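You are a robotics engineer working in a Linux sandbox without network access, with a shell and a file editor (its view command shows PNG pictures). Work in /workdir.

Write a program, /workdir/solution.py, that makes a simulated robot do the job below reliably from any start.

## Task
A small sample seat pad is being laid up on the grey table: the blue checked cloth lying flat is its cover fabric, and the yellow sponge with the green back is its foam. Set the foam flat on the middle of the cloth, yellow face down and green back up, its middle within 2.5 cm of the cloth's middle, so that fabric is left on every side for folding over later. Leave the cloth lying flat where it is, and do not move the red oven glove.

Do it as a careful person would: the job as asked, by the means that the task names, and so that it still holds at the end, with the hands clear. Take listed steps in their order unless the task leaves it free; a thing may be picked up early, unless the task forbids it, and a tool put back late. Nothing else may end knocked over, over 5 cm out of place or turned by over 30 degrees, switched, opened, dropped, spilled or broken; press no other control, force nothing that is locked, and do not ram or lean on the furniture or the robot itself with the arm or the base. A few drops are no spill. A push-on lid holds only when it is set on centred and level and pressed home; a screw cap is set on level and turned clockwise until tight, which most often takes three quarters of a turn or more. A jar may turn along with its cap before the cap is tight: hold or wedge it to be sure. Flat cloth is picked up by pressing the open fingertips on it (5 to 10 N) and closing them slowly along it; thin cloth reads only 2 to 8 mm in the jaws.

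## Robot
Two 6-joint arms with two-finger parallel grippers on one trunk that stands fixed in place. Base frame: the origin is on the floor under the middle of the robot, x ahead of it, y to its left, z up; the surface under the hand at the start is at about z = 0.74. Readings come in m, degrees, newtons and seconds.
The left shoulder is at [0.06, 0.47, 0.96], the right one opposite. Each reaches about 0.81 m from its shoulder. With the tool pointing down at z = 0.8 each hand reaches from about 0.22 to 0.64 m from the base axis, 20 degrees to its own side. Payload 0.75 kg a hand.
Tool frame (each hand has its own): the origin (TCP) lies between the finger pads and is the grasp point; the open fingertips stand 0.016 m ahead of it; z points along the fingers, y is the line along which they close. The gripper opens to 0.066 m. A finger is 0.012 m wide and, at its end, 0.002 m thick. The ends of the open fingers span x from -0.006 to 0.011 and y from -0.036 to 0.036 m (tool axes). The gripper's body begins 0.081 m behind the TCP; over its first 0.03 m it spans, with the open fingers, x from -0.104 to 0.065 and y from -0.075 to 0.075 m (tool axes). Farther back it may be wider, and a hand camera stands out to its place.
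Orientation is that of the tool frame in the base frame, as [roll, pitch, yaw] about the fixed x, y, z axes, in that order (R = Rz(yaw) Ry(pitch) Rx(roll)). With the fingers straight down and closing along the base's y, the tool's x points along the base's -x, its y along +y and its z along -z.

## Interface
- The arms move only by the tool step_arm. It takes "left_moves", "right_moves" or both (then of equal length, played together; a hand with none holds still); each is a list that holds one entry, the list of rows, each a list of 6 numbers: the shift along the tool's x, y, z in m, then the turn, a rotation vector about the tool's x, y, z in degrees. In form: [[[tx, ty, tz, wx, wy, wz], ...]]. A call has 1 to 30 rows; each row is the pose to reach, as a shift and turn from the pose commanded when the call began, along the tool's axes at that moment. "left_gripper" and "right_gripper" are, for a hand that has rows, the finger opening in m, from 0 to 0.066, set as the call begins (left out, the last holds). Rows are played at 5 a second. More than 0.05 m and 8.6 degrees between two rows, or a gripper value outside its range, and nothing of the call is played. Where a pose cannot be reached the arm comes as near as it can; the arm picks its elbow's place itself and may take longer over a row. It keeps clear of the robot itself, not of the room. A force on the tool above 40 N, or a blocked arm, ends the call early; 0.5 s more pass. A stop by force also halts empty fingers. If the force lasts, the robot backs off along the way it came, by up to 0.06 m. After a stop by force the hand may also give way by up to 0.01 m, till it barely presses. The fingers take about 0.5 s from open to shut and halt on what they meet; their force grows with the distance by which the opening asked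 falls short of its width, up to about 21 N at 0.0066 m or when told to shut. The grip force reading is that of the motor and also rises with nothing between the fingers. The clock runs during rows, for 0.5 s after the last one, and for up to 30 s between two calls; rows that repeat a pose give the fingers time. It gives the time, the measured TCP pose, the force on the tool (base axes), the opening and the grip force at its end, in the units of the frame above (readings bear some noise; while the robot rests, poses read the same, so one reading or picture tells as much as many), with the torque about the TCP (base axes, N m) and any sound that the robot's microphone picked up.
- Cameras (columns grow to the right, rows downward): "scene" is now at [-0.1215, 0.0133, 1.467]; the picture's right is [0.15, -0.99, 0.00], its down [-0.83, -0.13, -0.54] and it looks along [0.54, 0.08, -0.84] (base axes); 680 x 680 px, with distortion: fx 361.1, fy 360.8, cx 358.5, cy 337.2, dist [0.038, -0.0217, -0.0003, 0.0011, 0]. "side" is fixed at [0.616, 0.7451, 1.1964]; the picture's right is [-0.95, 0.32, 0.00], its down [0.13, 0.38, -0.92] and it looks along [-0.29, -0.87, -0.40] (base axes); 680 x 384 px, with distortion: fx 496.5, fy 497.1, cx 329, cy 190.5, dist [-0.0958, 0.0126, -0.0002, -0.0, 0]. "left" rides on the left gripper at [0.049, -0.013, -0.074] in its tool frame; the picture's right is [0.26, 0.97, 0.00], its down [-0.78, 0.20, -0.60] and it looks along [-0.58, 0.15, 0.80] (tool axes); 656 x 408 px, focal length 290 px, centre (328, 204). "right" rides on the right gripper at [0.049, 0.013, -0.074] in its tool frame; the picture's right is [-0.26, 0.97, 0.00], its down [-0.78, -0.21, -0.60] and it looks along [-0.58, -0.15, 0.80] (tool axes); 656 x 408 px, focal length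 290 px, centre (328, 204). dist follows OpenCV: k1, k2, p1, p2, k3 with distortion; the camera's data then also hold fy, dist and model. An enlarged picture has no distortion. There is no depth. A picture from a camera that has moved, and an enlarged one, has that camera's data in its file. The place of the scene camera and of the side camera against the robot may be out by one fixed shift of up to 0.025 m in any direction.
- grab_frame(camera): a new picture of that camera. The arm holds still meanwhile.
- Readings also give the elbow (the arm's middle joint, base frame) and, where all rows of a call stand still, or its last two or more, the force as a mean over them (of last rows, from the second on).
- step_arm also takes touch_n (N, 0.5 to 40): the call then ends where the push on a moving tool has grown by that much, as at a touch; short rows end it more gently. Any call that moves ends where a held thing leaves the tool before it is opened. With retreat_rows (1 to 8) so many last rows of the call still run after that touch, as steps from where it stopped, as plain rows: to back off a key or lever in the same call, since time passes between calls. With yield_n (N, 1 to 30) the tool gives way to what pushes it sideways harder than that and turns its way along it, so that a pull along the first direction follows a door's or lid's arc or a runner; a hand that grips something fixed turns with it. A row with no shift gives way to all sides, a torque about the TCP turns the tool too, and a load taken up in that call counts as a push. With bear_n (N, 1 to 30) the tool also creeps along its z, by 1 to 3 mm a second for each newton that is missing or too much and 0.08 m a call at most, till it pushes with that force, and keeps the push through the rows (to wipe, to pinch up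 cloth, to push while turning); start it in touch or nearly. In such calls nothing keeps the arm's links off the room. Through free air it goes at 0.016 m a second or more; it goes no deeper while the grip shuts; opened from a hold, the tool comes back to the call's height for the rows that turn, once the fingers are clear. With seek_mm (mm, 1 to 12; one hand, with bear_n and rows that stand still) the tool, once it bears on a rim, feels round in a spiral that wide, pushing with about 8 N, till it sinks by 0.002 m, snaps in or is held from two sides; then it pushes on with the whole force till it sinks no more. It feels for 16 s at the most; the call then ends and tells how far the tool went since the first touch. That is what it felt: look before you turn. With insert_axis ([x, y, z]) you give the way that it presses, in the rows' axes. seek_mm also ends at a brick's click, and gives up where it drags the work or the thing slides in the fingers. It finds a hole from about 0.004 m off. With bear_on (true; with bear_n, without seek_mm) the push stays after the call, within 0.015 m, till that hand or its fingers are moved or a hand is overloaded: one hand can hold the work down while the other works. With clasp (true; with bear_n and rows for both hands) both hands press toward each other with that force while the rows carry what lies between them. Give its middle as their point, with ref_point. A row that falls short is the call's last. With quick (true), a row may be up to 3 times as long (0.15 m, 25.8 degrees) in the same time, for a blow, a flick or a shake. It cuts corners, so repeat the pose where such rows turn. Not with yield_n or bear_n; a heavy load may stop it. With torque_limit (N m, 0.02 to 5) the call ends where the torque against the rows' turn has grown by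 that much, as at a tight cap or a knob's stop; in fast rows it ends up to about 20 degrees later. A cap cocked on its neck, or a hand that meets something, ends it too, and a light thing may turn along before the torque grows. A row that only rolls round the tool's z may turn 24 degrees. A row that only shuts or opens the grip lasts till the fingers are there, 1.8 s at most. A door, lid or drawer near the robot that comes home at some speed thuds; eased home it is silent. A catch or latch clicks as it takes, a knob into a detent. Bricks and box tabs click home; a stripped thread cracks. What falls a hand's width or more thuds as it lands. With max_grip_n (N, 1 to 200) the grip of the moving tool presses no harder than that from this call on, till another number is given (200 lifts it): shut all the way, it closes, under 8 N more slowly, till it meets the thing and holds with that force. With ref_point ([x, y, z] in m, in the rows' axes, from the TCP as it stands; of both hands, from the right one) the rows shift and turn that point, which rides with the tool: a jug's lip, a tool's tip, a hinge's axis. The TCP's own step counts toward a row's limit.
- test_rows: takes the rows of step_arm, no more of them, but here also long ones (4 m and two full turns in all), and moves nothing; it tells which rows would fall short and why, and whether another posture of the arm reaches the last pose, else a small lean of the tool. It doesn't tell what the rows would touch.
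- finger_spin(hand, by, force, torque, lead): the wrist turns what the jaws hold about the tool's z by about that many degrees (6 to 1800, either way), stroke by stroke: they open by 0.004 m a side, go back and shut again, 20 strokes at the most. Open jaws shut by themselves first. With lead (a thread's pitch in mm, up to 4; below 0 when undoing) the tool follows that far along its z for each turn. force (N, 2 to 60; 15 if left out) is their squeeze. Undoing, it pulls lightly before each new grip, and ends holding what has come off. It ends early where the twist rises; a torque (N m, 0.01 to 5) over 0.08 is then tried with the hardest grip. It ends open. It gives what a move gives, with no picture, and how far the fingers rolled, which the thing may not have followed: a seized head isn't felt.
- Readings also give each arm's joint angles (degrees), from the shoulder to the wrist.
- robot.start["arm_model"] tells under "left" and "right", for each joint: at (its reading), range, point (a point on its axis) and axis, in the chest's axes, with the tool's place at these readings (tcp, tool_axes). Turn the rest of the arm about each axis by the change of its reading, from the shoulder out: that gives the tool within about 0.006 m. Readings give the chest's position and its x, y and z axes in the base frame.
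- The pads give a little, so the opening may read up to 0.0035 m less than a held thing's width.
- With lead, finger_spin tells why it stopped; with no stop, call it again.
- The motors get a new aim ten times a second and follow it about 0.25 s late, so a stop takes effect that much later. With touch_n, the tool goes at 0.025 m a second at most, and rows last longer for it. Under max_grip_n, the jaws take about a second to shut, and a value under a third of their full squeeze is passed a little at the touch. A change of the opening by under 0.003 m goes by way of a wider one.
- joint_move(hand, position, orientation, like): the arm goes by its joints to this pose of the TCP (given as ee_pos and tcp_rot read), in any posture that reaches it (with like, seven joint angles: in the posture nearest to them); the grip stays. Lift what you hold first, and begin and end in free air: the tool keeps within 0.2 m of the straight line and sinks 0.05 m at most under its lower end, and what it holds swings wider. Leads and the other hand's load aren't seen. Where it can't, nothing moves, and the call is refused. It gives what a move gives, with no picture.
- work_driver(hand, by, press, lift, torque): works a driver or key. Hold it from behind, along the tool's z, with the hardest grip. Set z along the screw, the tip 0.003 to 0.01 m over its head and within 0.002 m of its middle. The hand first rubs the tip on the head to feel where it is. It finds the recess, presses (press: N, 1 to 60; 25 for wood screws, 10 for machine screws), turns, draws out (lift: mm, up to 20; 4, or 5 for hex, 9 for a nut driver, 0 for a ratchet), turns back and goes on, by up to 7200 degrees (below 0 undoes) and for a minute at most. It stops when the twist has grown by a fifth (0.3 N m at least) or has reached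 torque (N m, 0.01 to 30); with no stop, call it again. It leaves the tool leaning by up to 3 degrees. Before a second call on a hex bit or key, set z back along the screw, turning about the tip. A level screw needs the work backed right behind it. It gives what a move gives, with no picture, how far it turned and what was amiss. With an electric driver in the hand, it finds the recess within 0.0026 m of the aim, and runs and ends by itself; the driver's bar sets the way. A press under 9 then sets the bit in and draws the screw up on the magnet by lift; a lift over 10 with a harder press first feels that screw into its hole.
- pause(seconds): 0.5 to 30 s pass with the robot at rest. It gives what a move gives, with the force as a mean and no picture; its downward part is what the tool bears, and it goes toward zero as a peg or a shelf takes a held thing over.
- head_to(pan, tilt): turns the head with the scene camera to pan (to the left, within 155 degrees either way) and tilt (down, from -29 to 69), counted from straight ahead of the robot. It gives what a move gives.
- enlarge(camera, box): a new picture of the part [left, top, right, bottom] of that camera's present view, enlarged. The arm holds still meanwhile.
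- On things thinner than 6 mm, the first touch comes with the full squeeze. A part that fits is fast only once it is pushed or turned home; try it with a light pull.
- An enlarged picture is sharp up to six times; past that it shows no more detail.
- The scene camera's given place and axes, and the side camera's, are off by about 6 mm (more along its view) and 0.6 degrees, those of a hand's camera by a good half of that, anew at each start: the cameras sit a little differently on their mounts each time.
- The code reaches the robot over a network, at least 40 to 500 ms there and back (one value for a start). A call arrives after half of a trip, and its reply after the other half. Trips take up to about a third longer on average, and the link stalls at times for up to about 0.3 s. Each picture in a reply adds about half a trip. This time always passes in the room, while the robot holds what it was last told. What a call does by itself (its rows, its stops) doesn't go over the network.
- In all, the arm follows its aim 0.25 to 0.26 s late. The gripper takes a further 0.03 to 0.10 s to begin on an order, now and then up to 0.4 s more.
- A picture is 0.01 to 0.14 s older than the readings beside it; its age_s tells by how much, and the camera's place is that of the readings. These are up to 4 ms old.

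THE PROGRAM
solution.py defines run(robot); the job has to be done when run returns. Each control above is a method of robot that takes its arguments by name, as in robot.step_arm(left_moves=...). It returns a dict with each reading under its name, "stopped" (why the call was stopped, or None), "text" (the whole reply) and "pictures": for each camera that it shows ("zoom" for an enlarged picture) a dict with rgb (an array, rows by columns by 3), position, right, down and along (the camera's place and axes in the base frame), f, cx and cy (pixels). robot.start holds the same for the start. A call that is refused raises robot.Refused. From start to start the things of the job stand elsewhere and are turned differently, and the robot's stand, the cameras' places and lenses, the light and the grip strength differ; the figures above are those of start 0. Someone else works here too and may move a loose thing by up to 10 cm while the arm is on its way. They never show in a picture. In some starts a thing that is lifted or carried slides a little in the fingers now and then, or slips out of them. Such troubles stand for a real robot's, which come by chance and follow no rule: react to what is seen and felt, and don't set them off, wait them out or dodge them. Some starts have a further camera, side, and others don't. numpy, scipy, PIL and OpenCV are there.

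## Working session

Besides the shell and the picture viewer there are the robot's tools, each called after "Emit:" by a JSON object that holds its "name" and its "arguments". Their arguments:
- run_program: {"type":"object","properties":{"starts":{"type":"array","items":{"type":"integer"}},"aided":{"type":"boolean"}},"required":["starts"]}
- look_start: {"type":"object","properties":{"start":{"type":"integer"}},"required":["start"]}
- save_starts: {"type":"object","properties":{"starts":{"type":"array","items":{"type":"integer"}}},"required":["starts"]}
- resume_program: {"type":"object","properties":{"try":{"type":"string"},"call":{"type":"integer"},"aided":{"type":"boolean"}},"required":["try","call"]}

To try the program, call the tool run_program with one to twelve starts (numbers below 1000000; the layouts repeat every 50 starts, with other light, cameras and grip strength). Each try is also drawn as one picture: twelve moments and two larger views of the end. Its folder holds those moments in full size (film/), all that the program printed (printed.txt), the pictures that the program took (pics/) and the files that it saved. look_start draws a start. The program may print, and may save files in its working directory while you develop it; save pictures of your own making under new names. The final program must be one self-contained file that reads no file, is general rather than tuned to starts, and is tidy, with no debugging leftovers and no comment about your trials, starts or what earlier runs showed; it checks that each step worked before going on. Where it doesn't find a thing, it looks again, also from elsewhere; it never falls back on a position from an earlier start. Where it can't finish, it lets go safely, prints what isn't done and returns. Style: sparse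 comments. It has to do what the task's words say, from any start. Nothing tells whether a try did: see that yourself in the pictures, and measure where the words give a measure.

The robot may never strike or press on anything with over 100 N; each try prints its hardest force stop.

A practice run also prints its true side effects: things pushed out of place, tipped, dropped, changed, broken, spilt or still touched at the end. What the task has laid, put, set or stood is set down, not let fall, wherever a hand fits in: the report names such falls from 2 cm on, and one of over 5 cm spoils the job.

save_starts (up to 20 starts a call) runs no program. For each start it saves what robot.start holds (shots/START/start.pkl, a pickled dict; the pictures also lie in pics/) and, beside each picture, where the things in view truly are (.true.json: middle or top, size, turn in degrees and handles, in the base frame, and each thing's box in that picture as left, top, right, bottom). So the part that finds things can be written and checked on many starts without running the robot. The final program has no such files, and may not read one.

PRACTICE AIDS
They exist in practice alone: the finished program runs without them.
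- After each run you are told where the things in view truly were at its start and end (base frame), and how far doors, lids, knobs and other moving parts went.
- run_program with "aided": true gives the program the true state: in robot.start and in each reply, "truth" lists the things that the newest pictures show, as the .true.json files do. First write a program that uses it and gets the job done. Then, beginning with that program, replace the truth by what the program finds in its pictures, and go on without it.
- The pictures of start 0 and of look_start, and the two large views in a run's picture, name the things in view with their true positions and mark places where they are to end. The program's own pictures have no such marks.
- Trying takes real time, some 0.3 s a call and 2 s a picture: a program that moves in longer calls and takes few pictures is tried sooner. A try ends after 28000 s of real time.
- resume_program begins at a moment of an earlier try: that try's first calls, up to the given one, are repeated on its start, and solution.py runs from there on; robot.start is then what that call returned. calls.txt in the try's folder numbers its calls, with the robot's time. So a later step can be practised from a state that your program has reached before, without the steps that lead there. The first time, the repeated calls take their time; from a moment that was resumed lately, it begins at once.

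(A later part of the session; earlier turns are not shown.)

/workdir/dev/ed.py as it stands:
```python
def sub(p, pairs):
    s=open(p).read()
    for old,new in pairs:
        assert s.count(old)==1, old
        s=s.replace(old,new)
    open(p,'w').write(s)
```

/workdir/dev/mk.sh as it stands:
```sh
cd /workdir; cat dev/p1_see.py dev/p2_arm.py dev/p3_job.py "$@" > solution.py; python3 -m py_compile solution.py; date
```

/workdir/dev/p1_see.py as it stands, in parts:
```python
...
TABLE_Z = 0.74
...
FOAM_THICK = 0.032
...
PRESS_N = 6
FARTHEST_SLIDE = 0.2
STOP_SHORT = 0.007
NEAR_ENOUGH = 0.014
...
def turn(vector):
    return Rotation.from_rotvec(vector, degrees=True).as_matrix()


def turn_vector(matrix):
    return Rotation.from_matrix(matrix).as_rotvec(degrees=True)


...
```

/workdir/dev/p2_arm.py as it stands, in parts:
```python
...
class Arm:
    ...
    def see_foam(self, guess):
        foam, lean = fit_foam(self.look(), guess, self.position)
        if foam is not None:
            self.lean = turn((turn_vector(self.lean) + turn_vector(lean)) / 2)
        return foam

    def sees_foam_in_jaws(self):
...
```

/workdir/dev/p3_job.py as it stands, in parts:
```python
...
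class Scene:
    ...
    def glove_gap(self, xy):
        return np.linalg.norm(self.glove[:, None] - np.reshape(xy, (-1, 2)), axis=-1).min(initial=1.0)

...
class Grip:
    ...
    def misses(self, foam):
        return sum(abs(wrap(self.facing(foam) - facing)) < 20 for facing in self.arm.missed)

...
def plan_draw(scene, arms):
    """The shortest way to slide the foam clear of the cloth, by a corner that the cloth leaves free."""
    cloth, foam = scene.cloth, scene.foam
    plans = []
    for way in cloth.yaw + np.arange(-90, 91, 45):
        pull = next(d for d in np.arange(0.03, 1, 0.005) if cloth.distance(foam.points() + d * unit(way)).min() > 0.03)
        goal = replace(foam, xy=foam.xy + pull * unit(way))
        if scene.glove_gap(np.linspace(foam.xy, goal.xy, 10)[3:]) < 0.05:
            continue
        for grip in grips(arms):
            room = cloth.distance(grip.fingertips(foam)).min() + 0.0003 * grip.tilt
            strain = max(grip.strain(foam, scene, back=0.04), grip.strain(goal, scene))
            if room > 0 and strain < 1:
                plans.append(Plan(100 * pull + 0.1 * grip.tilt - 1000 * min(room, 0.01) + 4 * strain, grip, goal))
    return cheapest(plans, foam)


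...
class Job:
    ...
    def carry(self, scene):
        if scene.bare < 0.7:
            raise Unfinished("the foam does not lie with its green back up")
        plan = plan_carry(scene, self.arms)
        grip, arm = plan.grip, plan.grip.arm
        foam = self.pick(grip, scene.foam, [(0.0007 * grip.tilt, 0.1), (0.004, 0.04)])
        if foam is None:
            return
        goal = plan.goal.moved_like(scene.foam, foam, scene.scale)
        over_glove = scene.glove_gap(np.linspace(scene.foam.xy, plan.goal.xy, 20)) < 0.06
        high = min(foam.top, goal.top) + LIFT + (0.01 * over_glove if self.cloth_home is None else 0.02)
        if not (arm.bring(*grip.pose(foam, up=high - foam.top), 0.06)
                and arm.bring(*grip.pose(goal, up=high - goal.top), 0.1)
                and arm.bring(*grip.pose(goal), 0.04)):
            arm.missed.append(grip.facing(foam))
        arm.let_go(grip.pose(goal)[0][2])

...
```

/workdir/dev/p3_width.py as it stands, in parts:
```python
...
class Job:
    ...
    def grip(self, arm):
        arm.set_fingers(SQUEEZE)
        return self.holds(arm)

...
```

```bash
cd /workdir && ls runs | tail -15 && cat dev/sum.sh dev/log.sh && cat dev/spy.py dev/spy2.py dev/quiet.py && sh dev/log.sh runs/032_* | head -120
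```

```text
030_start19
030_start36
030_start38
030_start43
031_start500
031_start501
031_start502
031_start503
031_start504
031_start505
031_start506
031_start507
031_start508
031_start509
032_start502
for d in "$@"; do echo "== $d"; grep 'SURVEY\|PLAN\|one:\|Error\|_foam False\|jaws False\|pick None\|pattern\|>> slide\|press False\|plan_drag\|tidied\|RES' $d/printed.txt | sed 's/, /,/g; s/array//; s/  */ /g' | cut -c1-220; done; date
grep -v '^ *\.\?$' $1/printed.txt | sed 's/ open0.2[0-9]//; s/; the commanded pose is now the measured one//; s/ F\[[^]]*\]//g; s/stopped in row//' | cut -c1-220 | grep -v 'grab_frame\|enlarge\|^LAG\|find_cloth\|bare_share\|rv\[0. 0. 0.\]'


# ---------------- dev only ----------------
import pickle as _pk, time as _time
np.set_printoptions(precision=4, suppress=True, linewidth=220)


class Spy:
    def __init__(s, robot):
        s.r = robot; s.start = robot.start; s.Refused = robot.Refused; s.n = 0; s.truth = {}; s.last = {k: v for k, v in robot.start.items() if k != 'pictures'}
        s.note(robot.start)
    def note(s, rep):
        for x in rep.get('truth') or []: s.truth[x['name']] = x
    def tr(s):
        o = ''
        if 'sponge' in s.truth:
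            t = s.truth['sponge']; c = np.array(t['corners']); e = max((c[1] - c[0], c[2] - c[1]), key=lambda v: np.hypot(*v[:2]))
            o += f" | S{t['centre']} yaw{bearing(e) % 180:.0f} top{t['top_z']}"
        if 'tea towel' in s.truth:
            t = s.truth['tea towel']; o += f" C{t['centre']} top{t['top_z']} open{t['lies_open']}"
        return o
    def peek(s, p, half=0.12, cam='side'):
        pic = s.start['pictures'].get(cam)
        if pic is None: return
        d = np.array(p) - pic['position']; z = d @ pic['along']; u = np.array([d @ pic['right'], d @ pic['down']]) / z * pic['f'] + [pic['cx'], pic['cy']]; h = half / z * pic['f']
        H, W = pic['rgb'].shape[:2]
        try: s.enlarge(camera=cam, box=[int(max(0, u[0] - h)), int(max(0, u[1] - h * H / W)), int(min(W, u[0] + h)), int(min(H, u[1] + h * H / W))])
        except Exception as e: print('peek', e)
    def __getattr__(s, name):
        f = getattr(s.r, name)
        def g(**kw):
            s.n += 1
            rep = f(**kw); s.note(rep); s.last.update({k: v for k, v in rep.items() if k != 'pictures'})
            o = f"  #{s.n} {name}"
            if name == 'step_arm':
                o = f"  #{s.n} t{rep['time_s']}"
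                for h in ('left', 'right'):
                    if h + '_moves' in kw:
                        o += f" {h[0]} n{len(kw[h + '_moves'][0])} p{rep[h + '_ee_pos']} r{rep[h + '_tcp_rot']} F{rep[h + '_ft_force']} w{rep[h + '_gripper_width']} g{rep[h + '_gripper_force']}"
            if name == 'test_rows': o += ' ' + rep['text'][:150]
            if rep.get('pictures'):
                _pk.dump(dict(s.last, pictures=rep['pictures']), open(f"c{s.n:03d}_{kw.get('camera')}.pkl", 'wb')); o += ' ' + str(kw.get('camera'))
            print((o + s.tr()).replace(', ', ','), rep['stopped'] or '')
            return rep
        return g


def _trace(owner, name, args=False):
    f = owner[name] if isinstance(owner, dict) else getattr(owner, name)
    def fmt(r):
        if isinstance(r, Slab): return f"<{r.xy} yaw{r.yaw:.1f} top{r.top:.4f}>"
        if isinstance(r, tuple): return '(' + ' '.join(map(fmt, r)) + ')'
        if isinstance(r, np.ndarray) and r.shape == (3, 3): return 'rv' + str(turn_vector(r).round(1))
        if isinstance(r, np.ndarray) and r.size > 12: return 'arr'
        if isinstance(r, Arm): return r.name
        if isinstance(r, (float, np.floating)): return f"{r:.4f}"
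        return str(r) if r is None or isinstance(r, (int, bool, np.bool_, np.ndarray, str)) else type(r).__name__
    def g(*a, **k):
        if args: print('>>', name, fmt(a))
        r = f(*a, **k); print('  =', name, fmt(r)); return r
    if isinstance(owner, dict): owner[name] = g
    else: setattr(owner, name, g)


for _n in ('fit_foam', 'camera_shift', 'pattern_match', 'plan_drag'):
    _trace(globals(), _n)


for _n in ('carry', 'draw_out', 'pick', 'slide_cloth', 'give_up'):
    _trace(Job, _n, True)
for _n in ('sees_foam_in_jaws', 'holds_foam', 'press'):
    _trace(Arm, _n)
def _plan(name):
    f = globals()[name]
    def g(*a, **k):
        t = _time.process_time(); p = f(*a, **k)
        print('PLAN', name, p and (p.grip.arm.name, round(bearing(p.grip.pose(a[0].foam)[1][:, 0])), p.grip.tilt, p.goal.xy, round(wrap(p.goal.yaw - a[0].foam.yaw)), round(p.cost)), f'cpu {_time.process_time() - t:.1f}'); return p
    globals()[name] = g
_plan('plan_carry'); _plan('plan_draw')
_sv = Job.survey
def _sv2(s, *a, **k):
    c = _sv(s, *a, **k); t = getattr(s.robot, 'truth', {})
    print('SURVEY', 'cloth', c.cloth.xy, round(c.cloth.yaw, 1), (c.cloth.half * 1000).round(), 'rel', c.foam and ((c.foam.xy - c.cloth.xy) * 1000).round(1), 'bare', round(c.bare, 2), 'true', 'sponge' in t and (np.subtract(t['sponge']['centre'], t['tea towel']['centre']) * 1000).round(), s.robot.tr()); return c
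Job.survey = _sv2
_mv = Arm.move
def _mv2(s, p, *a, **k):
    r = _mv(s, p, *a, **k); print('     move err mm', ((s.position - p) * 1000).round(1)); return r
Arm.move = _mv2
_run = run
def run(robot):
    _run(Spy(robot))
_run2 = run
def run(robot):
    _run2(robot); print(' ' * 2600 + '.')
  #1 t3.1 l n12 p[0.3299,0.3808,0.979] r[-179.6,0.7,110.1] w0.066 g0.0 r n12 p[0.3303,-0.3797,0.9821] r[-180.0,0.6,-110.2] w0.0659 g0.1 | S[0.298,0.003,0.756] yaw90 top0.772 C[0.418,-0.051,0.751] top0.785 
SURVEY cloth [ 0.419  -0.0492] -0.4 [159. 111.] rel [-122.3   49.9] bare 0.0 true [-120.   54.    5.]  | S[0.298, 0.003, 0.756] yaw90 top0.772 C[0.418, -0.051, 0.751] top0.785
>> slide_cloth (Job Scene [-0.0005 -0.069 ])
  #4 test_rows every row is in reach | S[0.298,0.003,0.756] yaw90 top0.772 C[0.418,-0.051,0.751] top0.785 
  = plan_drag (right -90.3831 0)
  #5 t7.7 r n9 p[0.4159,-0.1313,0.8374] r[179.4,-1.2,-90.4] w0.0659 g0.2 | S[0.298,0.003,0.756] yaw90 top0.772 C[0.418,-0.051,0.751] top0.785 
     move err mm [-2.5 -2.1 -8.6]
  = camera_shift [ 0.0081 -0.0005  0.0011]
  #7 t10.2 r n6 p[0.4164,-0.138,0.7727] r[180.0,0.1,-90.1] w0.0659 g0.1 | S[0.298,0.003,0.756] yaw90 top0.772 C[0.418,-0.051,0.751] top0.785 
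     move err mm [-2.   1.2  0.7]
  #8 t13.4 r n12 p[0.4169,-0.1377,0.7622] r[-179.9,0.3,-90.1] w0.0659 g0.0 | S[0.298,0.003,0.756] yaw90 top0.772 C[0.419,-0.051,0.751] top0.785 
  = press True
  #9 t14.9 r n3 p[0.4201,-0.1985,0.7624] r[-178.7,1.7,-90.2] w0.0658 g0.0 | S[0.291,-0.015,0.756] yaw90 top0.772 C[0.412,-0.102,0.748] top0.787 
  = slide_cloth None
  #10 t16.7 r n5 p[0.4172,-0.2051,0.8477] r[-179.9,0.4,-90.1] w0.0659 g0.1 | S[0.291,-0.015,0.756] yaw90 top0.772 C[0.411,-0.106,0.748] top0.787 
     move err mm [ -2.9  -6.6 -12.3]
  #11 t19.1 r n7 p[0.3303,-0.3791,0.9828] r[-179.8,0.7,-109.7] w0.0659 g0.1 | S[0.291,-0.015,0.756] yaw90 top0.772 C[0.411,-0.106,0.748] top0.787 
SURVEY cloth [ 0.4115 -0.103 ] 7.3 [153. 112.] rel [-122.5   83.4] bare 0.33 true [-120.   91.    8.]  | S[0.291, -0.015, 0.756] yaw90 top0.772 C[0.411, -0.106, 0.748] top0.787
  #14 test_rows every row is in reach | S[0.291,-0.015,0.756] yaw90 top0.772 C[0.411,-0.106,0.748] top0.787 
PLAN plan_draw ('left', 136, 22, array([0.2771, 0.0746]), 0, 6) cpu 0.2
>> draw_out (Job Scene Plan)
>> pick (Job Grip <[ 0.2891 -0.0196] yaw90.6 top0.7720> list)
  #15 t24.4 l n11 p[0.2364,0.0496,0.8531] r[178.9,21.0,135.0] w0.066 g0.0 | S[0.291,-0.015,0.756] yaw90 top0.772 C[0.411,-0.106,0.748] top0.787 
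     move err mm [ 1.3  1.5 -4. ]
  = camera_shift [ 0.0079  0.0025 -0.004 ]
  = fit_foam (<[ 0.2998 -0.0033] yaw90.7 top0.7673> rv[-2.4 -0.1  0. ])
  #17 t27.1 l n5 p[0.2549,0.054,0.7981] r[179.8,22.3,136.7] w0.0659 g0.0 | S[0.291,-0.015,0.756] yaw90 top0.772 C[0.411,-0.106,0.748] top0.787 
     move err mm [ 2.  -3.4  5.7]
  = fit_foam (<[ 0.3049 -0.0046] yaw91.4 top0.7643> rv[-2.8  0.4  0. ])
  #19 t29.5 l n4 p[0.2687,0.0456,0.7655] r[178.5,21.6,135.6] w0.0662 g0.0 | S[0.291,-0.015,0.756] yaw90 top0.772 C[0.411,-0.106,0.748] top0.787 
     move err mm [ 4.1 -3.   4.1]
  = fit_foam (<[ 0.3057 -0.0045] yaw91.1 top0.7648> rv[-2.3  0.9  0. ])
  #21 t31.6 l n4 p[0.2715,0.0428,0.7578] r[177.0,19.6,133.7] w0.0658 g0.0 | S[0.291,-0.015,0.756] yaw90 top0.772 C[0.411,-0.106,0.748] top0.787  4 (left hand): the force on the tool passed its limit at 40 N (the readings
     move err mm [-15.7  14.6  -2.1]
  #22 t32.8 l n2 p[0.2688,0.0513,0.7603] r[178.2,20.7,136.8] w0.066 g0.0 | S[0.291,-0.015,0.756] yaw90 top0.772 C[0.411,-0.106,0.748] top0.787 
     move err mm [ 3.2  2.3 -1.6]
  = pick None
  = draw_out None
  #23 t34.5 l n5 p[0.2656,0.051,0.8587] r[177.9,20.8,135.3] w0.066 g0.0 | S[0.291,-0.015,0.756] yaw90 top0.772 C[0.411,-0.106,0.748] top0.787 
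     move err mm [-3.2 -0.3 -1.3]
  #24 t37.3 l n10 p[0.3296,0.3767,0.9812] r[179.0,-0.7,110.0] w0.066 g0.0 | S[0.291,-0.015,0.756] yaw90 top0.772 C[0.411,-0.106,0.748] top0.787 
SURVEY cloth [ 0.4113 -0.103 ] 7.3 [153. 112.] rel [-122.1   83.4] bare 0.33 true [-120.   91.    8.]  | S[0.291, -0.015, 0.756] yaw90 top0.772 C[0.411, -0.106, 0.748] top0.787
  #27 test_rows every row is in reach | S[0.291,-0.015,0.756] yaw90 top0.772 C[0.411,-0.106,0.748] top0.787 
PLAN plan_draw ('left', 135, 22, array([0.2771, 0.0747]), 0, 6) cpu 0.2
>> draw_out (Job Scene Plan)
>> pick (Job Grip <[ 0.2892 -0.0196] yaw90.4 top0.7720> list)
  #28 t42.5 l n11 p[0.2333,0.0555,0.8518] r[177.0,19.8,134.2] w0.066 g0.0 | S[0.291,-0.015,0.756] yaw90 top0.772 C[0.411,-0.106,0.748] top0.787 
     move err mm [-2.3  7.  -5.3]
  = fit_foam (<[ 0.3003 -0.0029] yaw90.6 top0.7679> rv[-2.3 -0.7  0. ])
  #30 t44.2 l n2 p[0.2462,0.0645,0.8508] r[178.6,20.3,135.2] w0.066 g0.0 | S[0.291,-0.015,0.756] yaw90 top0.772 C[0.411,-0.106,0.748] top0.787 
     move err mm [-0.3 -0.5 -2.2]
  #31 t45.9 l n5 p[0.2562,0.0569,0.7972] r[178.3,20.7,135.3] w0.0659 g0.0 | S[0.291,-0.015,0.756] yaw90 top0.772 C[0.411,-0.106,0.748] top0.787 
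     move err mm [ 2.6 -1.1  4.2]
  = fit_foam (<[ 0.3036 -0.0043] yaw91.3 top0.7656> rv[-2.4 -0.1  0. ])
  #33 t48.0 l n4 p[0.2647,0.0455,0.7687] r[178.6,21.5,135.4] w0.066 g0.1 | S[0.291,-0.015,0.756] yaw90 top0.772 C[0.411,-0.106,0.748] top0.787 
     move err mm [ 1.3 -3.6  6. ]
  = fit_foam (<[ 0.3059 -0.0044] yaw91.5 top0.7653> rv[-2.7  1.   0. ])
  #35 t50.5 l n4 p[0.2767,0.0291,0.7576] r[177.5,19.7,133.9] w0.0658 g0.0 | S[0.291,-0.015,0.756] yaw90 top0.772 C[0.411,-0.106,0.748] top0.787  4 (left hand): the force on the tool passed its limit at 40 N (the readings
     move err mm [-10.5   1.   -2.8]
  #36 t51.9 l n3 p[0.2686,0.0506,0.7608] r[178.3,20.7,137.2] w0.0661 g0.0 | S[0.291,-0.015,0.756] yaw90 top0.772 C[0.411,-0.106,0.748] top0.787 
     move err mm [ 3.2  1.8 -1.6]
  = pick None
  = draw_out None
  #37 t53.7 l n5 p[0.2655,0.0486,0.8577] r[177.7,20.5,135.7] w0.0661 g0.1 | S[0.291,-0.015,0.756] yaw90 top0.772 C[0.411,-0.106,0.748] top0.787 
     move err mm [-3.1 -2.  -2.3]
  #38 t56.5 l n10 p[0.3242,0.3793,0.9821] r[179.3,-1.0,109.7] w0.0661 g0.0 | S[0.291,-0.015,0.756] yaw90 top0.772 C[0.411,-0.106,0.748] top0.787 
SURVEY cloth [ 0.4115 -0.1031] 7.3 [153. 112.] rel [-122.3   83.5] bare 0.33 true [-120.   91.    8.]  | S[0.291, -0.015, 0.756] yaw90 top0.772 C[0.411, -0.106, 0.748] top0.787
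  #41 test_rows every row is in reach | S[0.291,-0.015,0.756] yaw90 top0.772 C[0.411,-0.106,0.748] top0.787 
PLAN plan_draw ('right', 136, 0, array([ 0.3267, -0.3122]), 0, 27) cpu 0.2
>> draw_out (Job Scene Plan)
>> pick (Job Grip <[ 0.2892 -0.0196] yaw90.5 top0.7720> list)
  #42 t63.0 r n18 p[0.2409,0.0426,0.8438] r[-178.6,0.8,135.7] w0.0659 g0.1 | S[0.291,-0.015,0.756] yaw90 top0.772 C[0.411,-0.106,0.748] top0.787 
     move err mm [  3.7  -3.9 -12.2]
  = fit_foam (<[ 0.2983 -0.0228] yaw91.6 top0.7721> rv[ 1.7 -1.4  0. ])
  #44 t65.4 r n5 p[0.2515,0.0384,0.7983] r[-179.4,0.1,136.1] w0.0659 g0.1 | S[0.291,-0.015,0.756] yaw90 top0.772 C[0.411,-0.106,0.748] top0.787 
     move err mm [-0.8  2.9  2.2]
  = fit_foam (<[ 0.2967 -0.0216] yaw91.5 top0.7719> rv[ 2.4 -1.2  0. ])
  #46 t67.6 r n4 p[0.2572,0.0296,0.7652] r[-177.8,0.5,136.5] w0.0659 g0.0 | S[0.291,-0.015,0.756] yaw90 top0.772 C[0.411,-0.106,0.748] top0.787 
     move err mm [-0.9 -0.3 -2.7]
  = fit_foam (<[ 0.2966 -0.0215] yaw91.6 top0.7720> rv[ 2.5 -0.6  0. ])
  #48 t69.9 r n5 p[0.2809,0.0098,0.7625] r[-177.8,0.7,137.0] w0.0659 g0.0 | S[0.292,-0.016,0.756] yaw90 top0.772 C[0.412,-0.106,0.747] top0.79 
     move err mm [ 1.2  0.5 -3.5]
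  = sees_foam_in_jaws True
  #50 t72.2 r n3 p[0.2818,0.009,0.7642] r[-177.9,0.8,137.0] w0.0197 g6.5 | S[0.296,-0.016,0.757] yaw89 top0.774 C[0.412,-0.106,0.747] top0.79  3 (right hand): the held thing left the tool
  #51 t73.6 r n3 p[0.2818,0.0091,0.7642] r[-177.9,0.8,137.0] w0.0187 g7.1 | S[0.295,-0.016,0.757] yaw89 top0.774 C[0.412,-0.106,0.747] top0.79 
  = sees_foam_in_jaws True
  = holds_foam True
  = pick <[ 0.2966 -0.0215] yaw91.6 top0.7720>
  #54 t75.7 r n3 p[0.2795,0.001,0.7642] r[-177.5,1.2,136.7] w0.0187 g6.3 | S[0.294,-0.024,0.757] yaw91 top0.774 C[0.412,-0.107,0.747] top0.791 
     move err mm [-1.3 -0.4 -3.8]
  = sees_foam_in_jaws True
  = holds_foam True
  #57 t77.8 r n3 p[0.2825,-0.0124,0.7671] r[-177.9,0.7,136.4] w0.0187 g6.5 | S[0.296,-0.038,0.759] yaw90 top0.777 C[0.412,-0.108,0.748] top0.795 
     move err mm [-0.   0.1 -0.9]
  = sees_foam_in_jaws True
  = holds_foam True
  = pattern_match 0.8898
  #60 t84.1 r n23 p[0.3166,-0.279,0.771] r[-178.8,0.1,136.6] w0.0186 g5.7 | S[0.335,-0.308,0.763] yaw90 top0.783 C[0.451,-0.229,0.749] top0.818 
     move err mm [-0.6  4.3  3. ]
  = sees_foam_in_jaws True
  = holds_foam True
  #63 t86.0 r n2 p[0.3163,-0.2812,0.7649] r[-178.7,0.1,136.6] w0.0183 g5.9 | S[0.335,-0.311,0.758] yaw90 top0.777 C[0.451,-0.229,0.748] top0.811 
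     move err mm [-0.3 -2.2 -1.1]
  #64 t87.6 r n3 p[0.3159,-0.2816,0.7644] r[-178.6,0.0,136.6] w0.0657 g0.1 | S[0.331,-0.312,0.756] yaw93 top0.772 C[0.452,-0.228,0.748] top0.811 
  #65 t89.3 r n5 p[0.3091,-0.2729,0.8157] r[-179.1,0.0,136.3] w0.0657 g0.1 | S[0.328,-0.312,0.756] yaw93 top0.772 C[0.45,-0.228,0.747] top0.802 
     move err mm [0.5 1.8 1.2]
  = draw_out None
  #66 t90.7 r n3 p[0.3087,-0.2732,0.8588] r[-179.1,0.0,136.3] w0.0657 g0.0 | S[0.328,-0.312,0.756] yaw93 top0.772 C[0.45,-0.228,0.747] top0.802 
     move err mm [-0.4 -0.3 -1.2]
  #67 t95.1 r n18 p[0.3318,-0.3814,0.9804] r[179.7,-2.0,-109.7] w0.0657 g0.0 | S[0.328,-0.312,0.756] yaw93 top0.772 C[0.45,-0.228,0.747] top0.802 
SURVEY cloth [ 0.4411 -0.2246] 63.2 [159. 113.] rel [-115.4  -84.1] bare 0.43 true [-122.  -84.    9.]  | S[0.328, -0.312, 0.756] yaw93 top0.772 C[0.45, -0.228, 0.747] top0.802
PLAN plan_draw None cpu 0.2
Not done: the foam did not come out from under the cloth.
>> give_up (Job)
SURVEY cloth [ 0.4412 -0.2248] 63.3 [159. 112.] rel [-115.8  -80.8] bare 0.43 true [-122.  -84.    9.]  | S[0.328, -0.312, 0.756] yaw93 top0.772 C[0.45, -0.228, 0.747] top0.802
>> slide_cloth (Job Scene [-0.0213  0.1686] 0.0400 0.0250)
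  #72 test_rows every row is in reach | S[0.328,-0.312,0.756] yaw93 top0.772 C[0.45,-0.228,0.747] top0.802 
  = plan_drag (left 97.2047 30)
  #73 t102.8 l n13 p[0.4168,-0.0614,0.8273] r[-179.0,25.8,97.8] w0.0661 g0.0 | S[0.328,-0.312,0.756] yaw93 top0.772 C[0.45,-0.228,0.747] top0.802 
     move err mm [ -4.2   4.1 -18.6]
```

```bash
cd /workdir && grep -h -B3 'PLAN plan_draw (' runs/02[6-9]_*/printed.txt | grep 'SURVEY\|PLAN' | cut -c1-200 | sed 's/, /,/g' | head -60; cat dev/ed.py
```

```text
SURVEY cloth [ 0.4157 -0.1009] 6.0 [155. 113.] rel [-123.9   91.4] bare 0.4 true False 
PLAN plan_draw ('left',134,15,array([0.2824,0.08  ]),0,2) cpu 0.0
SURVEY cloth [ 0.4142 -0.1018] 6.5 [156. 112.] rel [-120.3   92.2] bare 0.43 true False 
PLAN plan_draw ('left',40,30,array([0.2837,0.0799]),0,10) cpu 0.0
SURVEY cloth [ 0.4064 -0.1034] 9.5 [159. 112.] rel [-128.9  100.5] bare 0.6 true False 
PLAN plan_draw ('left',42,0,array([0.2643,0.076 ]),0,-1) cpu 0.0
SURVEY cloth [ 0.3457 -0.1033] -0.6 [165. 113.] rel [-42.9 103.8] bare 0.47 true False 
PLAN plan_draw ('left',45,30,array([0.3037,0.0905]),0,5) cpu 0.0
SURVEY cloth [ 0.4002 -0.1014] 0.2 [160. 112.] rel [-110.8   97.3] bare 0.38 true False 
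PLAN plan_draw ('left',46,30,array([0.2891,0.0909]),0,10) cpu 0.0
SURVEY cloth [ 0.3577 -0.1449] 1.4 [165. 113.] rel [ 38.1 104.2] bare 0.47 true False 
PLAN plan_draw ('left',125,15,array([0.3935,0.0542]),0,1) cpu 0.0
SURVEY cloth [0.4758 0.0182] 0.8 [164. 113.] rel [-153.4  123.3] bare 0.79 true False 
PLAN plan_draw ('left',136,0,array([0.3215,0.2115]),0,-3) cpu 0.0
PLAN plan_draw ('left',-177,0,array([0.2703,0.313 ]),0,-1) cpu 0.0
SURVEY cloth [ 0.4156 -0.1028] 0.7 [161. 114.] rel [ 18.  112.1] bare 0.58 true False 
PLAN plan_draw ('left',136,0,array([0.4326,0.0893]),0,-1) cpu 0.0
SURVEY cloth [ 0.4215 -0.1467] 0.2 [160. 115.] rel [-33.2 107.2] bare 0.53 true False 
PLAN plan_draw ('left',138,15,array([0.3881,0.0505]),0,6) cpu 0.0
SURVEY cloth [ 0.4078 -0.0941] 6.8 [157. 115.] rel [-128.5   86.2] bare 0.33 true False 
PLAN plan_draw ('left',136,22,array([0.268 ,0.0865]),0,7) cpu 0.2
SURVEY cloth [ 0.4167 -0.1018] 5.0 [155. 113.] rel [-122.2   94.8] bare 0.4 true False 
PLAN plan_draw ('left',131,8,array([0.2867,0.0826]),0,0) cpu 0.2
SURVEY cloth [ 0.3457 -0.1033] -0.6 [165. 113.] rel [-42.8 103.9] bare 0.47 true False 
PLAN plan_draw ('left',45,30,array([0.3038,0.0905]),0,5) cpu 0.2
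SURVEY cloth [ 0.428  -0.1278] 2.9 [159. 115.] rel [-124.9  102.9] bare 0.43 true False 
PLAN plan_draw ('left',130,0,array([0.2986,0.065 ]),0,-1) cpu 0.2
SURVEY cloth [ 0.3887 -0.1094] -0.7 [165. 115.] rel [ 22.2 106.5] bare 0.5 true False 
PLAN plan_draw ('left',53,8,array([0.4121,0.087 ]),0,2) cpu 0.1
PLAN plan_draw ('left',-173,0,array([0.2765,0.3177]),0,-1) cpu 0.2
SURVEY cloth [ 0.4125 -0.1127] -0.4 [160. 114.] rel [ 22.7 114.1] bare 0.6 true False 
PLAN plan_draw ('left',135,8,array([0.4358,0.0813]),0,-1) cpu 0.1
SURVEY cloth [ 0.4146 -0.114 ] 1.2 [162. 117.] rel [-34.8 107. ] bare 0.53 true False 
PLAN plan_draw ('left',51,30,array([0.3779,0.083 ]),0,2) cpu 0.2
SURVEY cloth [ 0.4085 -0.0931] 6.9 [157. 115.] rel [-127.4   91.4] bare 0.4 true False 
PLAN plan_draw ('left',135,22,array([0.2703,0.0876]),0,1) cpu 0.2
SURVEY cloth [ 0.4139 -0.1002] 5.8 [155. 113.] rel [-122.1   89.7] bare 0.4 true False 
PLAN plan_draw ('left',134,22,array([0.2822,0.0841]),0,4) cpu 0.2
SURVEY cloth [ 0.4281 -0.1259] 3.0 [159. 115.] rel [-125.2  101.6] bare 0.41 true False 
PLAN plan_draw ('left',131,8,array([0.2982,0.0655]),0,0) cpu 0.2
SURVEY cloth [ 0.3875 -0.1091] -0.1 [165. 114.] rel [ 23.5 106. ] bare 0.49 true False 
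PLAN plan_draw ('left',53,15,array([0.4112,0.0869]),0,2) cpu 0.1
SURVEY cloth [ 0.4124 -0.1122] -0.3 [160. 113.] rel [ 16.9 109.2] bare 0.55 true False 
PLAN plan_draw ('left',53,8,array([0.4297,0.087 ]),0,4) cpu 0.1
SURVEY cloth [ 0.4142 -0.1141] 0.9 [161. 116.] rel [-28.  104.2] bare 0.47 true False 
PLAN plan_draw ('left',133,22,array([0.3848,0.0851]),0,6) cpu 0.1
SURVEY cloth [ 0.4094 -0.1004] 6.3 [155. 114.] rel [-122.8   91.2] bare 0.4 true False 
PLAN plan_draw ('left',134,22,array([0.2761,0.0852]),0,2) cpu 0.2
PLAN plan_draw ('left',-177,0,array([0.2707,0.3005]),0,-4) cpu 0.2
SURVEY cloth [ 0.3938 -0.125 ] 2.2 [157. 114.] rel [-34.4 104.5] bare 0.53 true False 
PLAN plan_draw ('left',53,22,array([0.356 ,0.0695]),0,1) cpu 0.1
SURVEY cloth [ 0.362  -0.1552] 0.6 [165. 114.] rel [-68.  176.8] bare 1.0 true [-71. 182.  13.]  | S[0.299,0.03,0.756] yaw90 top0.772 C[0.37,-0.152,0.743] top0.756 open0.26
PLAN plan_draw ('left',136,0,array([0.3235,0.0366]),0,-6) cpu 0.2
SURVEY cloth [ 0.3563 -0.0927] -0.7 [165. 113.] rel [-59.9 247.4] bare 1.0 true [-63. 254.  12.]  | S[0.31,0.154,0.756] yaw90 top0.772 C[0.373,-0.1,0.744] top0.77 open0.26
PLAN plan_draw ('left',134,0,array([0.2968,0.1898]),0,-6) cpu 0.1
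SURVEY cloth [ 0.4561 -0.099 ] -0.1 [161. 113.] rel [-127.1  148. ] bare 1.0 true [-136.  151.   17.]  | S[0.334,0.049,0.76] yaw93 top0.78 C[0.47,-0.102,0.743] top0.756 open0.26
PLAN plan_draw ('left',141,0,array([0.329,0.099]),0,-5) cpu 0.2
def sub(p, pairs):
    s=open(p).read()
    for old,new in pairs:
        assert s.count(old)==1, old
        s=s.replace(old,new)
    open(p,'w').write(s)
```

```bash
cd /workdir && python3 - <<'E'
import sys; sys.path.insert(0,'dev')
from ed import sub
sub('dev/p1_see.py',[("FARTHEST_SLIDE = 0.2\n","FARTHEST_DRAW = 0.15\nFARTHEST_SLIDE = 0.2\n")])
sub('dev/p2_arm.py',[("""        if foam is not None:
            self.lean = turn((turn_vector(self.lean) + turn_vector(lean)) / 2)
        return foam
""","""        if foam is None:
            return None
        self.lean = turn((turn_vector(self.lean) + turn_vector(lean)) / 2)
        # A fit that comes out too low must not lead the fingertips into the table.
        return replace(foam, top=max(foam.top, TABLE_Z + FOAM_THICK))
""")])
sub('dev/p3_job.py',[("        if scene.glove_gap(np.linspace(foam.xy, goal.xy, 10)[3:]) < 0.05:\n","        if pull > FARTHEST_DRAW or scene.glove_gap(np.linspace(foam.xy, goal.xy, 10)[3:]) < 0.05:\n"),
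("            if room > 0 and strain < 1:\n","            if room > 0 and strain < 1 and grip.misses(foam) < 2:\n")])
E
sh dev/mk.sh dev/spy.py dev/spy2.py dev/quiet.py
```

```text
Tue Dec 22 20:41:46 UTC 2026
```

Emit:
{"name": "run_program", "arguments": {"starts": [502,552,510,525,528,546,506,507]}}

```text
start 502: the program ran to its end; ended at 102 s after 74 calls; force stops 0; side effects: none; picture: runs/033_start502/film.png
truly, at the start (base frame, m): sponge middle [0.298, 0.003, 0.756]; staff table top [0.48, -0.125, 0.74], turned 90.0 degrees; tea towel middle [0.418, -0.051, 0.751], its own corners [[0.585, -0.16, 0.741], [0.583, -0.156, 0.743], [0.577, -0.158, 0.744], [0.572, -0.157, 0.746]], 25% lying open; oven glove middle [0.618, 0.064, 0.754], turned 90.0 degrees
truly, at the end (base frame, m): sponge middle [0.429, -0.056, 0.76]; staff table top [0.48, -0.125, 0.74], turned 90.0 degrees; tea towel middle [0.425, -0.052, 0.745], its own corners [[0.603, -0.138, 0.742], [0.601, -0.134, 0.744], [0.596, -0.137, 0.747], [0.592, -0.136, 0.749]], 25% lying open
                                                                                                                                                                                                                                                                                                                                                                                                                                                                                                                                                                                                                                                                                                                                                                                                                                                                                                                                                                                                                                                                                                                                                                                                                                                                                                                               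                                                                                                                                                                                                                                                                                                                                                                                                                                                                                                                                                                                                                                                                                                                                                                                                                                                                                                                                                                                                                                                                                                                                                                                                                                                                   .

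start 552: the program ran to its end; ended at 246 s after 161 calls; force stops 0; side effects: none; picture: runs/033_start552/film.png
truly, at the start (base frame, m): sponge middle [0.298, 0.003, 0.756]; staff table top [0.48, -0.125, 0.74], turned 90.0 degrees; tea towel middle [0.418, -0.051, 0.751], its own corners [[0.585, -0.161, 0.741], [0.583, -0.156, 0.743], [0.577, -0.158, 0.744], [0.572, -0.158, 0.746]], 25% lying open; oven glove middle [0.618, 0.064, 0.754], turned 90.0 degrees
truly, at the end (base frame, m): sponge middle [0.423, -0.053, 0.76]; staff table top [0.48, -0.125, 0.74], turned 90.0 degrees; tea towel middle [0.411, -0.064, 0.744], its own corners [[0.568, -0.189, 0.741], [0.566, -0.185, 0.743], [0.56, -0.186, 0.744], [0.555, -0.185, 0.746]], 26% lying open
                                                                                                                                                                                                                                                                                                                                                                                                                                                                                                                                                                                                                                                                                                                                                                                                                                                                                                                                                                                                                                                                                                                                                                                                                                                                                                                                                                                                                                                                                                                                                                                                                                                         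                                                                                                                                                                                                                                                                                                                                                                                                                                                                                                                                                                                                                                                                                                                                                                                                                                                                                                                                         .

start 510: the program ran to its end; ended at 91 s after 77 calls; force stops 0; side effects: none; picture: runs/033_start510/film.png
truly, at the start (base frame, m): sponge middle [0.404, -0.01, 0.756]; staff table top [0.43, -0.175, 0.74], turned 90.0 degrees; tea towel middle [0.371, -0.099, 0.749], its own corners [[0.538, -0.208, 0.741], [0.536, -0.204, 0.743], [0.53, -0.205, 0.744], [0.525, -0.205, 0.746]], 25% lying open; oven glove middle [0.568, 0.059, 0.754], turned 90.0 degrees
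truly, at the end (base frame, m): sponge middle [0.372, -0.1, 0.76]; staff table top [0.43, -0.175, 0.74], turned 90.0 degrees; tea towel middle [0.375, -0.106, 0.744], its own corners [[0.543, -0.214, 0.741], [0.541, -0.21, 0.743], [0.535, -0.212, 0.744], [0.53, -0.212, 0.746]], 26% lying open
                                                                                                                                                                                                                                                                                                                                                                                                                                                                                                                                                                                                                                                                                                                                                                                                                                                                                                                                                                                                                                                                                                                                                                                                                                                                                                                                                                                                                                                                                                                                                                                                                                                                                                                                                                                                                                                                                                                                                                                                                                                                                                                                                                                       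                                                                                                                                                                                                                                                                                                                                                                                                           .

start 525: the program ran to its end; ended at 97 s after 81 calls; force stops 0; side effects: none; picture: runs/033_start525/film.png
truly, at the start (base frame, m): staff table top [0.428, 0.18, 0.74], turned 135.0 degrees; tea towel middle [0.332, 0.192, 0.752], its own corners [[0.526, 0.23, 0.741], [0.521, 0.232, 0.743], [0.517, 0.226, 0.744], [0.514, 0.223, 0.746]], 25% lying open; oven glove middle [0.356, 0.448, 0.754], turned 135.0 degrees
truly, at the end (base frame, m): sponge middle [0.329, 0.193, 0.76]; staff table top [0.428, 0.18, 0.74], turned 135.0 degrees; oven glove middle [0.356, 0.448, 0.754], turned 135.0 degrees; tea towel middle [0.337, 0.19, 0.743], its own corners [[0.534, 0.23, 0.741], [0.53, 0.231, 0.743], [0.526, 0.225, 0.744], [0.523, 0.222, 0.746]], 26% lying open
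                                                                                                                                                                                                                                                                                                                                                                                                                                                                                                                                                                                                                                                                                                                                                                                                                                                                                                                                                                                                                                                                                                                                                                                                                                                                                                                                                                                                                                                                                                                                                                                                                                                                                                                                                                                                                                                                                                                                                                                                                                                                                                                                                                                                                                                                                                                                                                                                                                                                                                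                                                                                                  .

start 528: the program ran to its end; ended at 82 s after 72 calls; force stops 0; side effects: none; picture: runs/033_start528/film.png
truly, at the start (base frame, m): sponge middle [0.446, 0.0, 0.756]; staff table top [0.48, -0.175, 0.74], turned 90.0 degrees; tea towel middle [0.421, -0.099, 0.749], its own corners [[0.588, -0.209, 0.741], [0.586, -0.204, 0.743], [0.58, -0.206, 0.744], [0.575, -0.206, 0.746]], 25% lying open; oven glove middle [0.618, 0.057, 0.754], turned 90.0 degrees
truly, at the end (base frame, m): sponge middle [0.416, -0.094, 0.76]; staff table top [0.48, -0.175, 0.74], turned 90.0 degrees; tea towel middle [0.418, -0.105, 0.743], its own corners [[0.579, -0.224, 0.741], [0.578, -0.221, 0.743], [0.571, -0.222, 0.744], [0.566, -0.222, 0.746]], 26% lying open
                                                                                                                                                                                                                                                                                                                                                                                                                                                                                                                                                                                                                                                                                                                                                                                                                                                                                                                                                                                                                                                                                                                                                                                                                                                                                                                                                                                                                                                                                                                                                        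                                                                                                                                                                                                                                                                                                                                                                                                                                                                                                                                                                                                                                                                                                                                                                                                                                                                                                                                                                                                                                          .

start 546: the program ran to its end; ended at 98 s after 75 calls; force stops 0; side effects: none; picture: runs/033_start546/film.png
truly, at the start (base frame, m): sponge middle [0.395, -0.017, 0.756]; staff table top [0.48, -0.175, 0.74], turned 90.0 degrees; tea towel middle [0.419, -0.099, 0.751], its own corners [[0.585, -0.206, 0.741], [0.583, -0.201, 0.743], [0.577, -0.203, 0.744], [0.572, -0.203, 0.746]], 24% lying open; oven glove middle [0.618, 0.007, 0.754], turned 90.0 degrees
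truly, at the end (base frame, m): sponge middle [0.421, -0.098, 0.76]; staff table top [0.48, -0.175, 0.74], turned 90.0 degrees; tea towel middle [0.414, -0.102, 0.744], its own corners [[0.565, -0.233, 0.741], [0.564, -0.229, 0.743], [0.557, -0.231, 0.744], [0.552, -0.229, 0.746]], 25% lying open
                                                                                                                                                                                                                                                                                                                                                                                                                                                                                                                                                                                                                                                                                                                                                                                                                                                                                                                                                                                                                                                                                                                                                                                                                                                                                                                                                                                                                                                                                                                                                                                                                                                                                                                                                                                                                                                                                                                                                                                                                                                                                                                                                                                   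                                                                                                                                                                                                                                                                                                                                                                                                               .

start 506: the program ran to its end; ended at 53 s after 52 calls; force stops 0; side effects: none; picture: runs/033_start506/film.png
truly, at the start (base frame, m): sponge middle [0.326, 0.012, 0.756]; staff table top [0.43, -0.175, 0.74], turned 90.0 degrees; tea towel middle [0.369, -0.099, 0.748], its own corners [[0.535, -0.212, 0.741], [0.533, -0.208, 0.743], [0.527, -0.209, 0.744], [0.522, -0.209, 0.746]], 25% lying open; oven glove middle [0.568, 0.126, 0.754], turned 90.0 degrees
truly, at the end (base frame, m): sponge middle [0.373, -0.099, 0.76]; staff table top [0.43, -0.175, 0.74], turned 90.0 degrees; tea towel middle [0.369, -0.099, 0.743], its own corners [[0.535, -0.212, 0.741], [0.533, -0.208, 0.743], [0.527, -0.209, 0.744], [0.522, -0.209, 0.746]], 26% lying open; oven glove middle [0.568, 0.126, 0.754], turned 90.0 degrees
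                                                                                                                                                                                                                                                                                                                                                                                                                                                                                                                                                                                                                                                                                                                                                                                                                                                                                                                                                                                                                                                                                                                                                                                                                                                                                                                                                                                                                                                                                                                                                                                                                                                                                                                                                                                                                                                                                                                                                                                                                                                                                                                                                                                                                                                                                                                                                                                                                                                                                                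                                                                                                  .

start 507: the program ran to its end; ended at 82 s after 54 calls; force stops 0; side effects: none; picture: runs/033_start507/film.png
truly, at the start (base frame, m): sponge middle [0.313, 0.003, 0.756]; staff table top [0.48, -0.175, 0.74], turned 90.0 degrees; tea towel middle [0.419, -0.1, 0.748], its own corners [[0.585, -0.212, 0.741], [0.583, -0.208, 0.743], [0.577, -0.21, 0.744], [0.572, -0.209, 0.746]], 25% lying open; oven glove middle [0.618, 0.097, 0.754], turned 90.0 degrees
truly, at the end (base frame, m): sponge middle [0.422, -0.104, 0.76]; staff table top [0.48, -0.175, 0.74], turned 90.0 degrees; tea towel middle [0.418, -0.099, 0.743], its own corners [[0.585, -0.211, 0.741], [0.583, -0.208, 0.743], [0.577, -0.209, 0.744], [0.572, -0.208, 0.746]], 27% lying open
                                                                                                                                                                                                                                                                                                                                                                                                                                                                                                                                                                                                                                                                                                                                                                                                                                                                                                                                                                                                                                                                                                                                                                                                                                                                                                                                                                                                                                                                                                                                                        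                                                                                                                                                                                                                                                                                                                                                                                                                                                                                                                                                                                                                                                                                                                                                                                                                                                                                                                                                                                                                                          .
```

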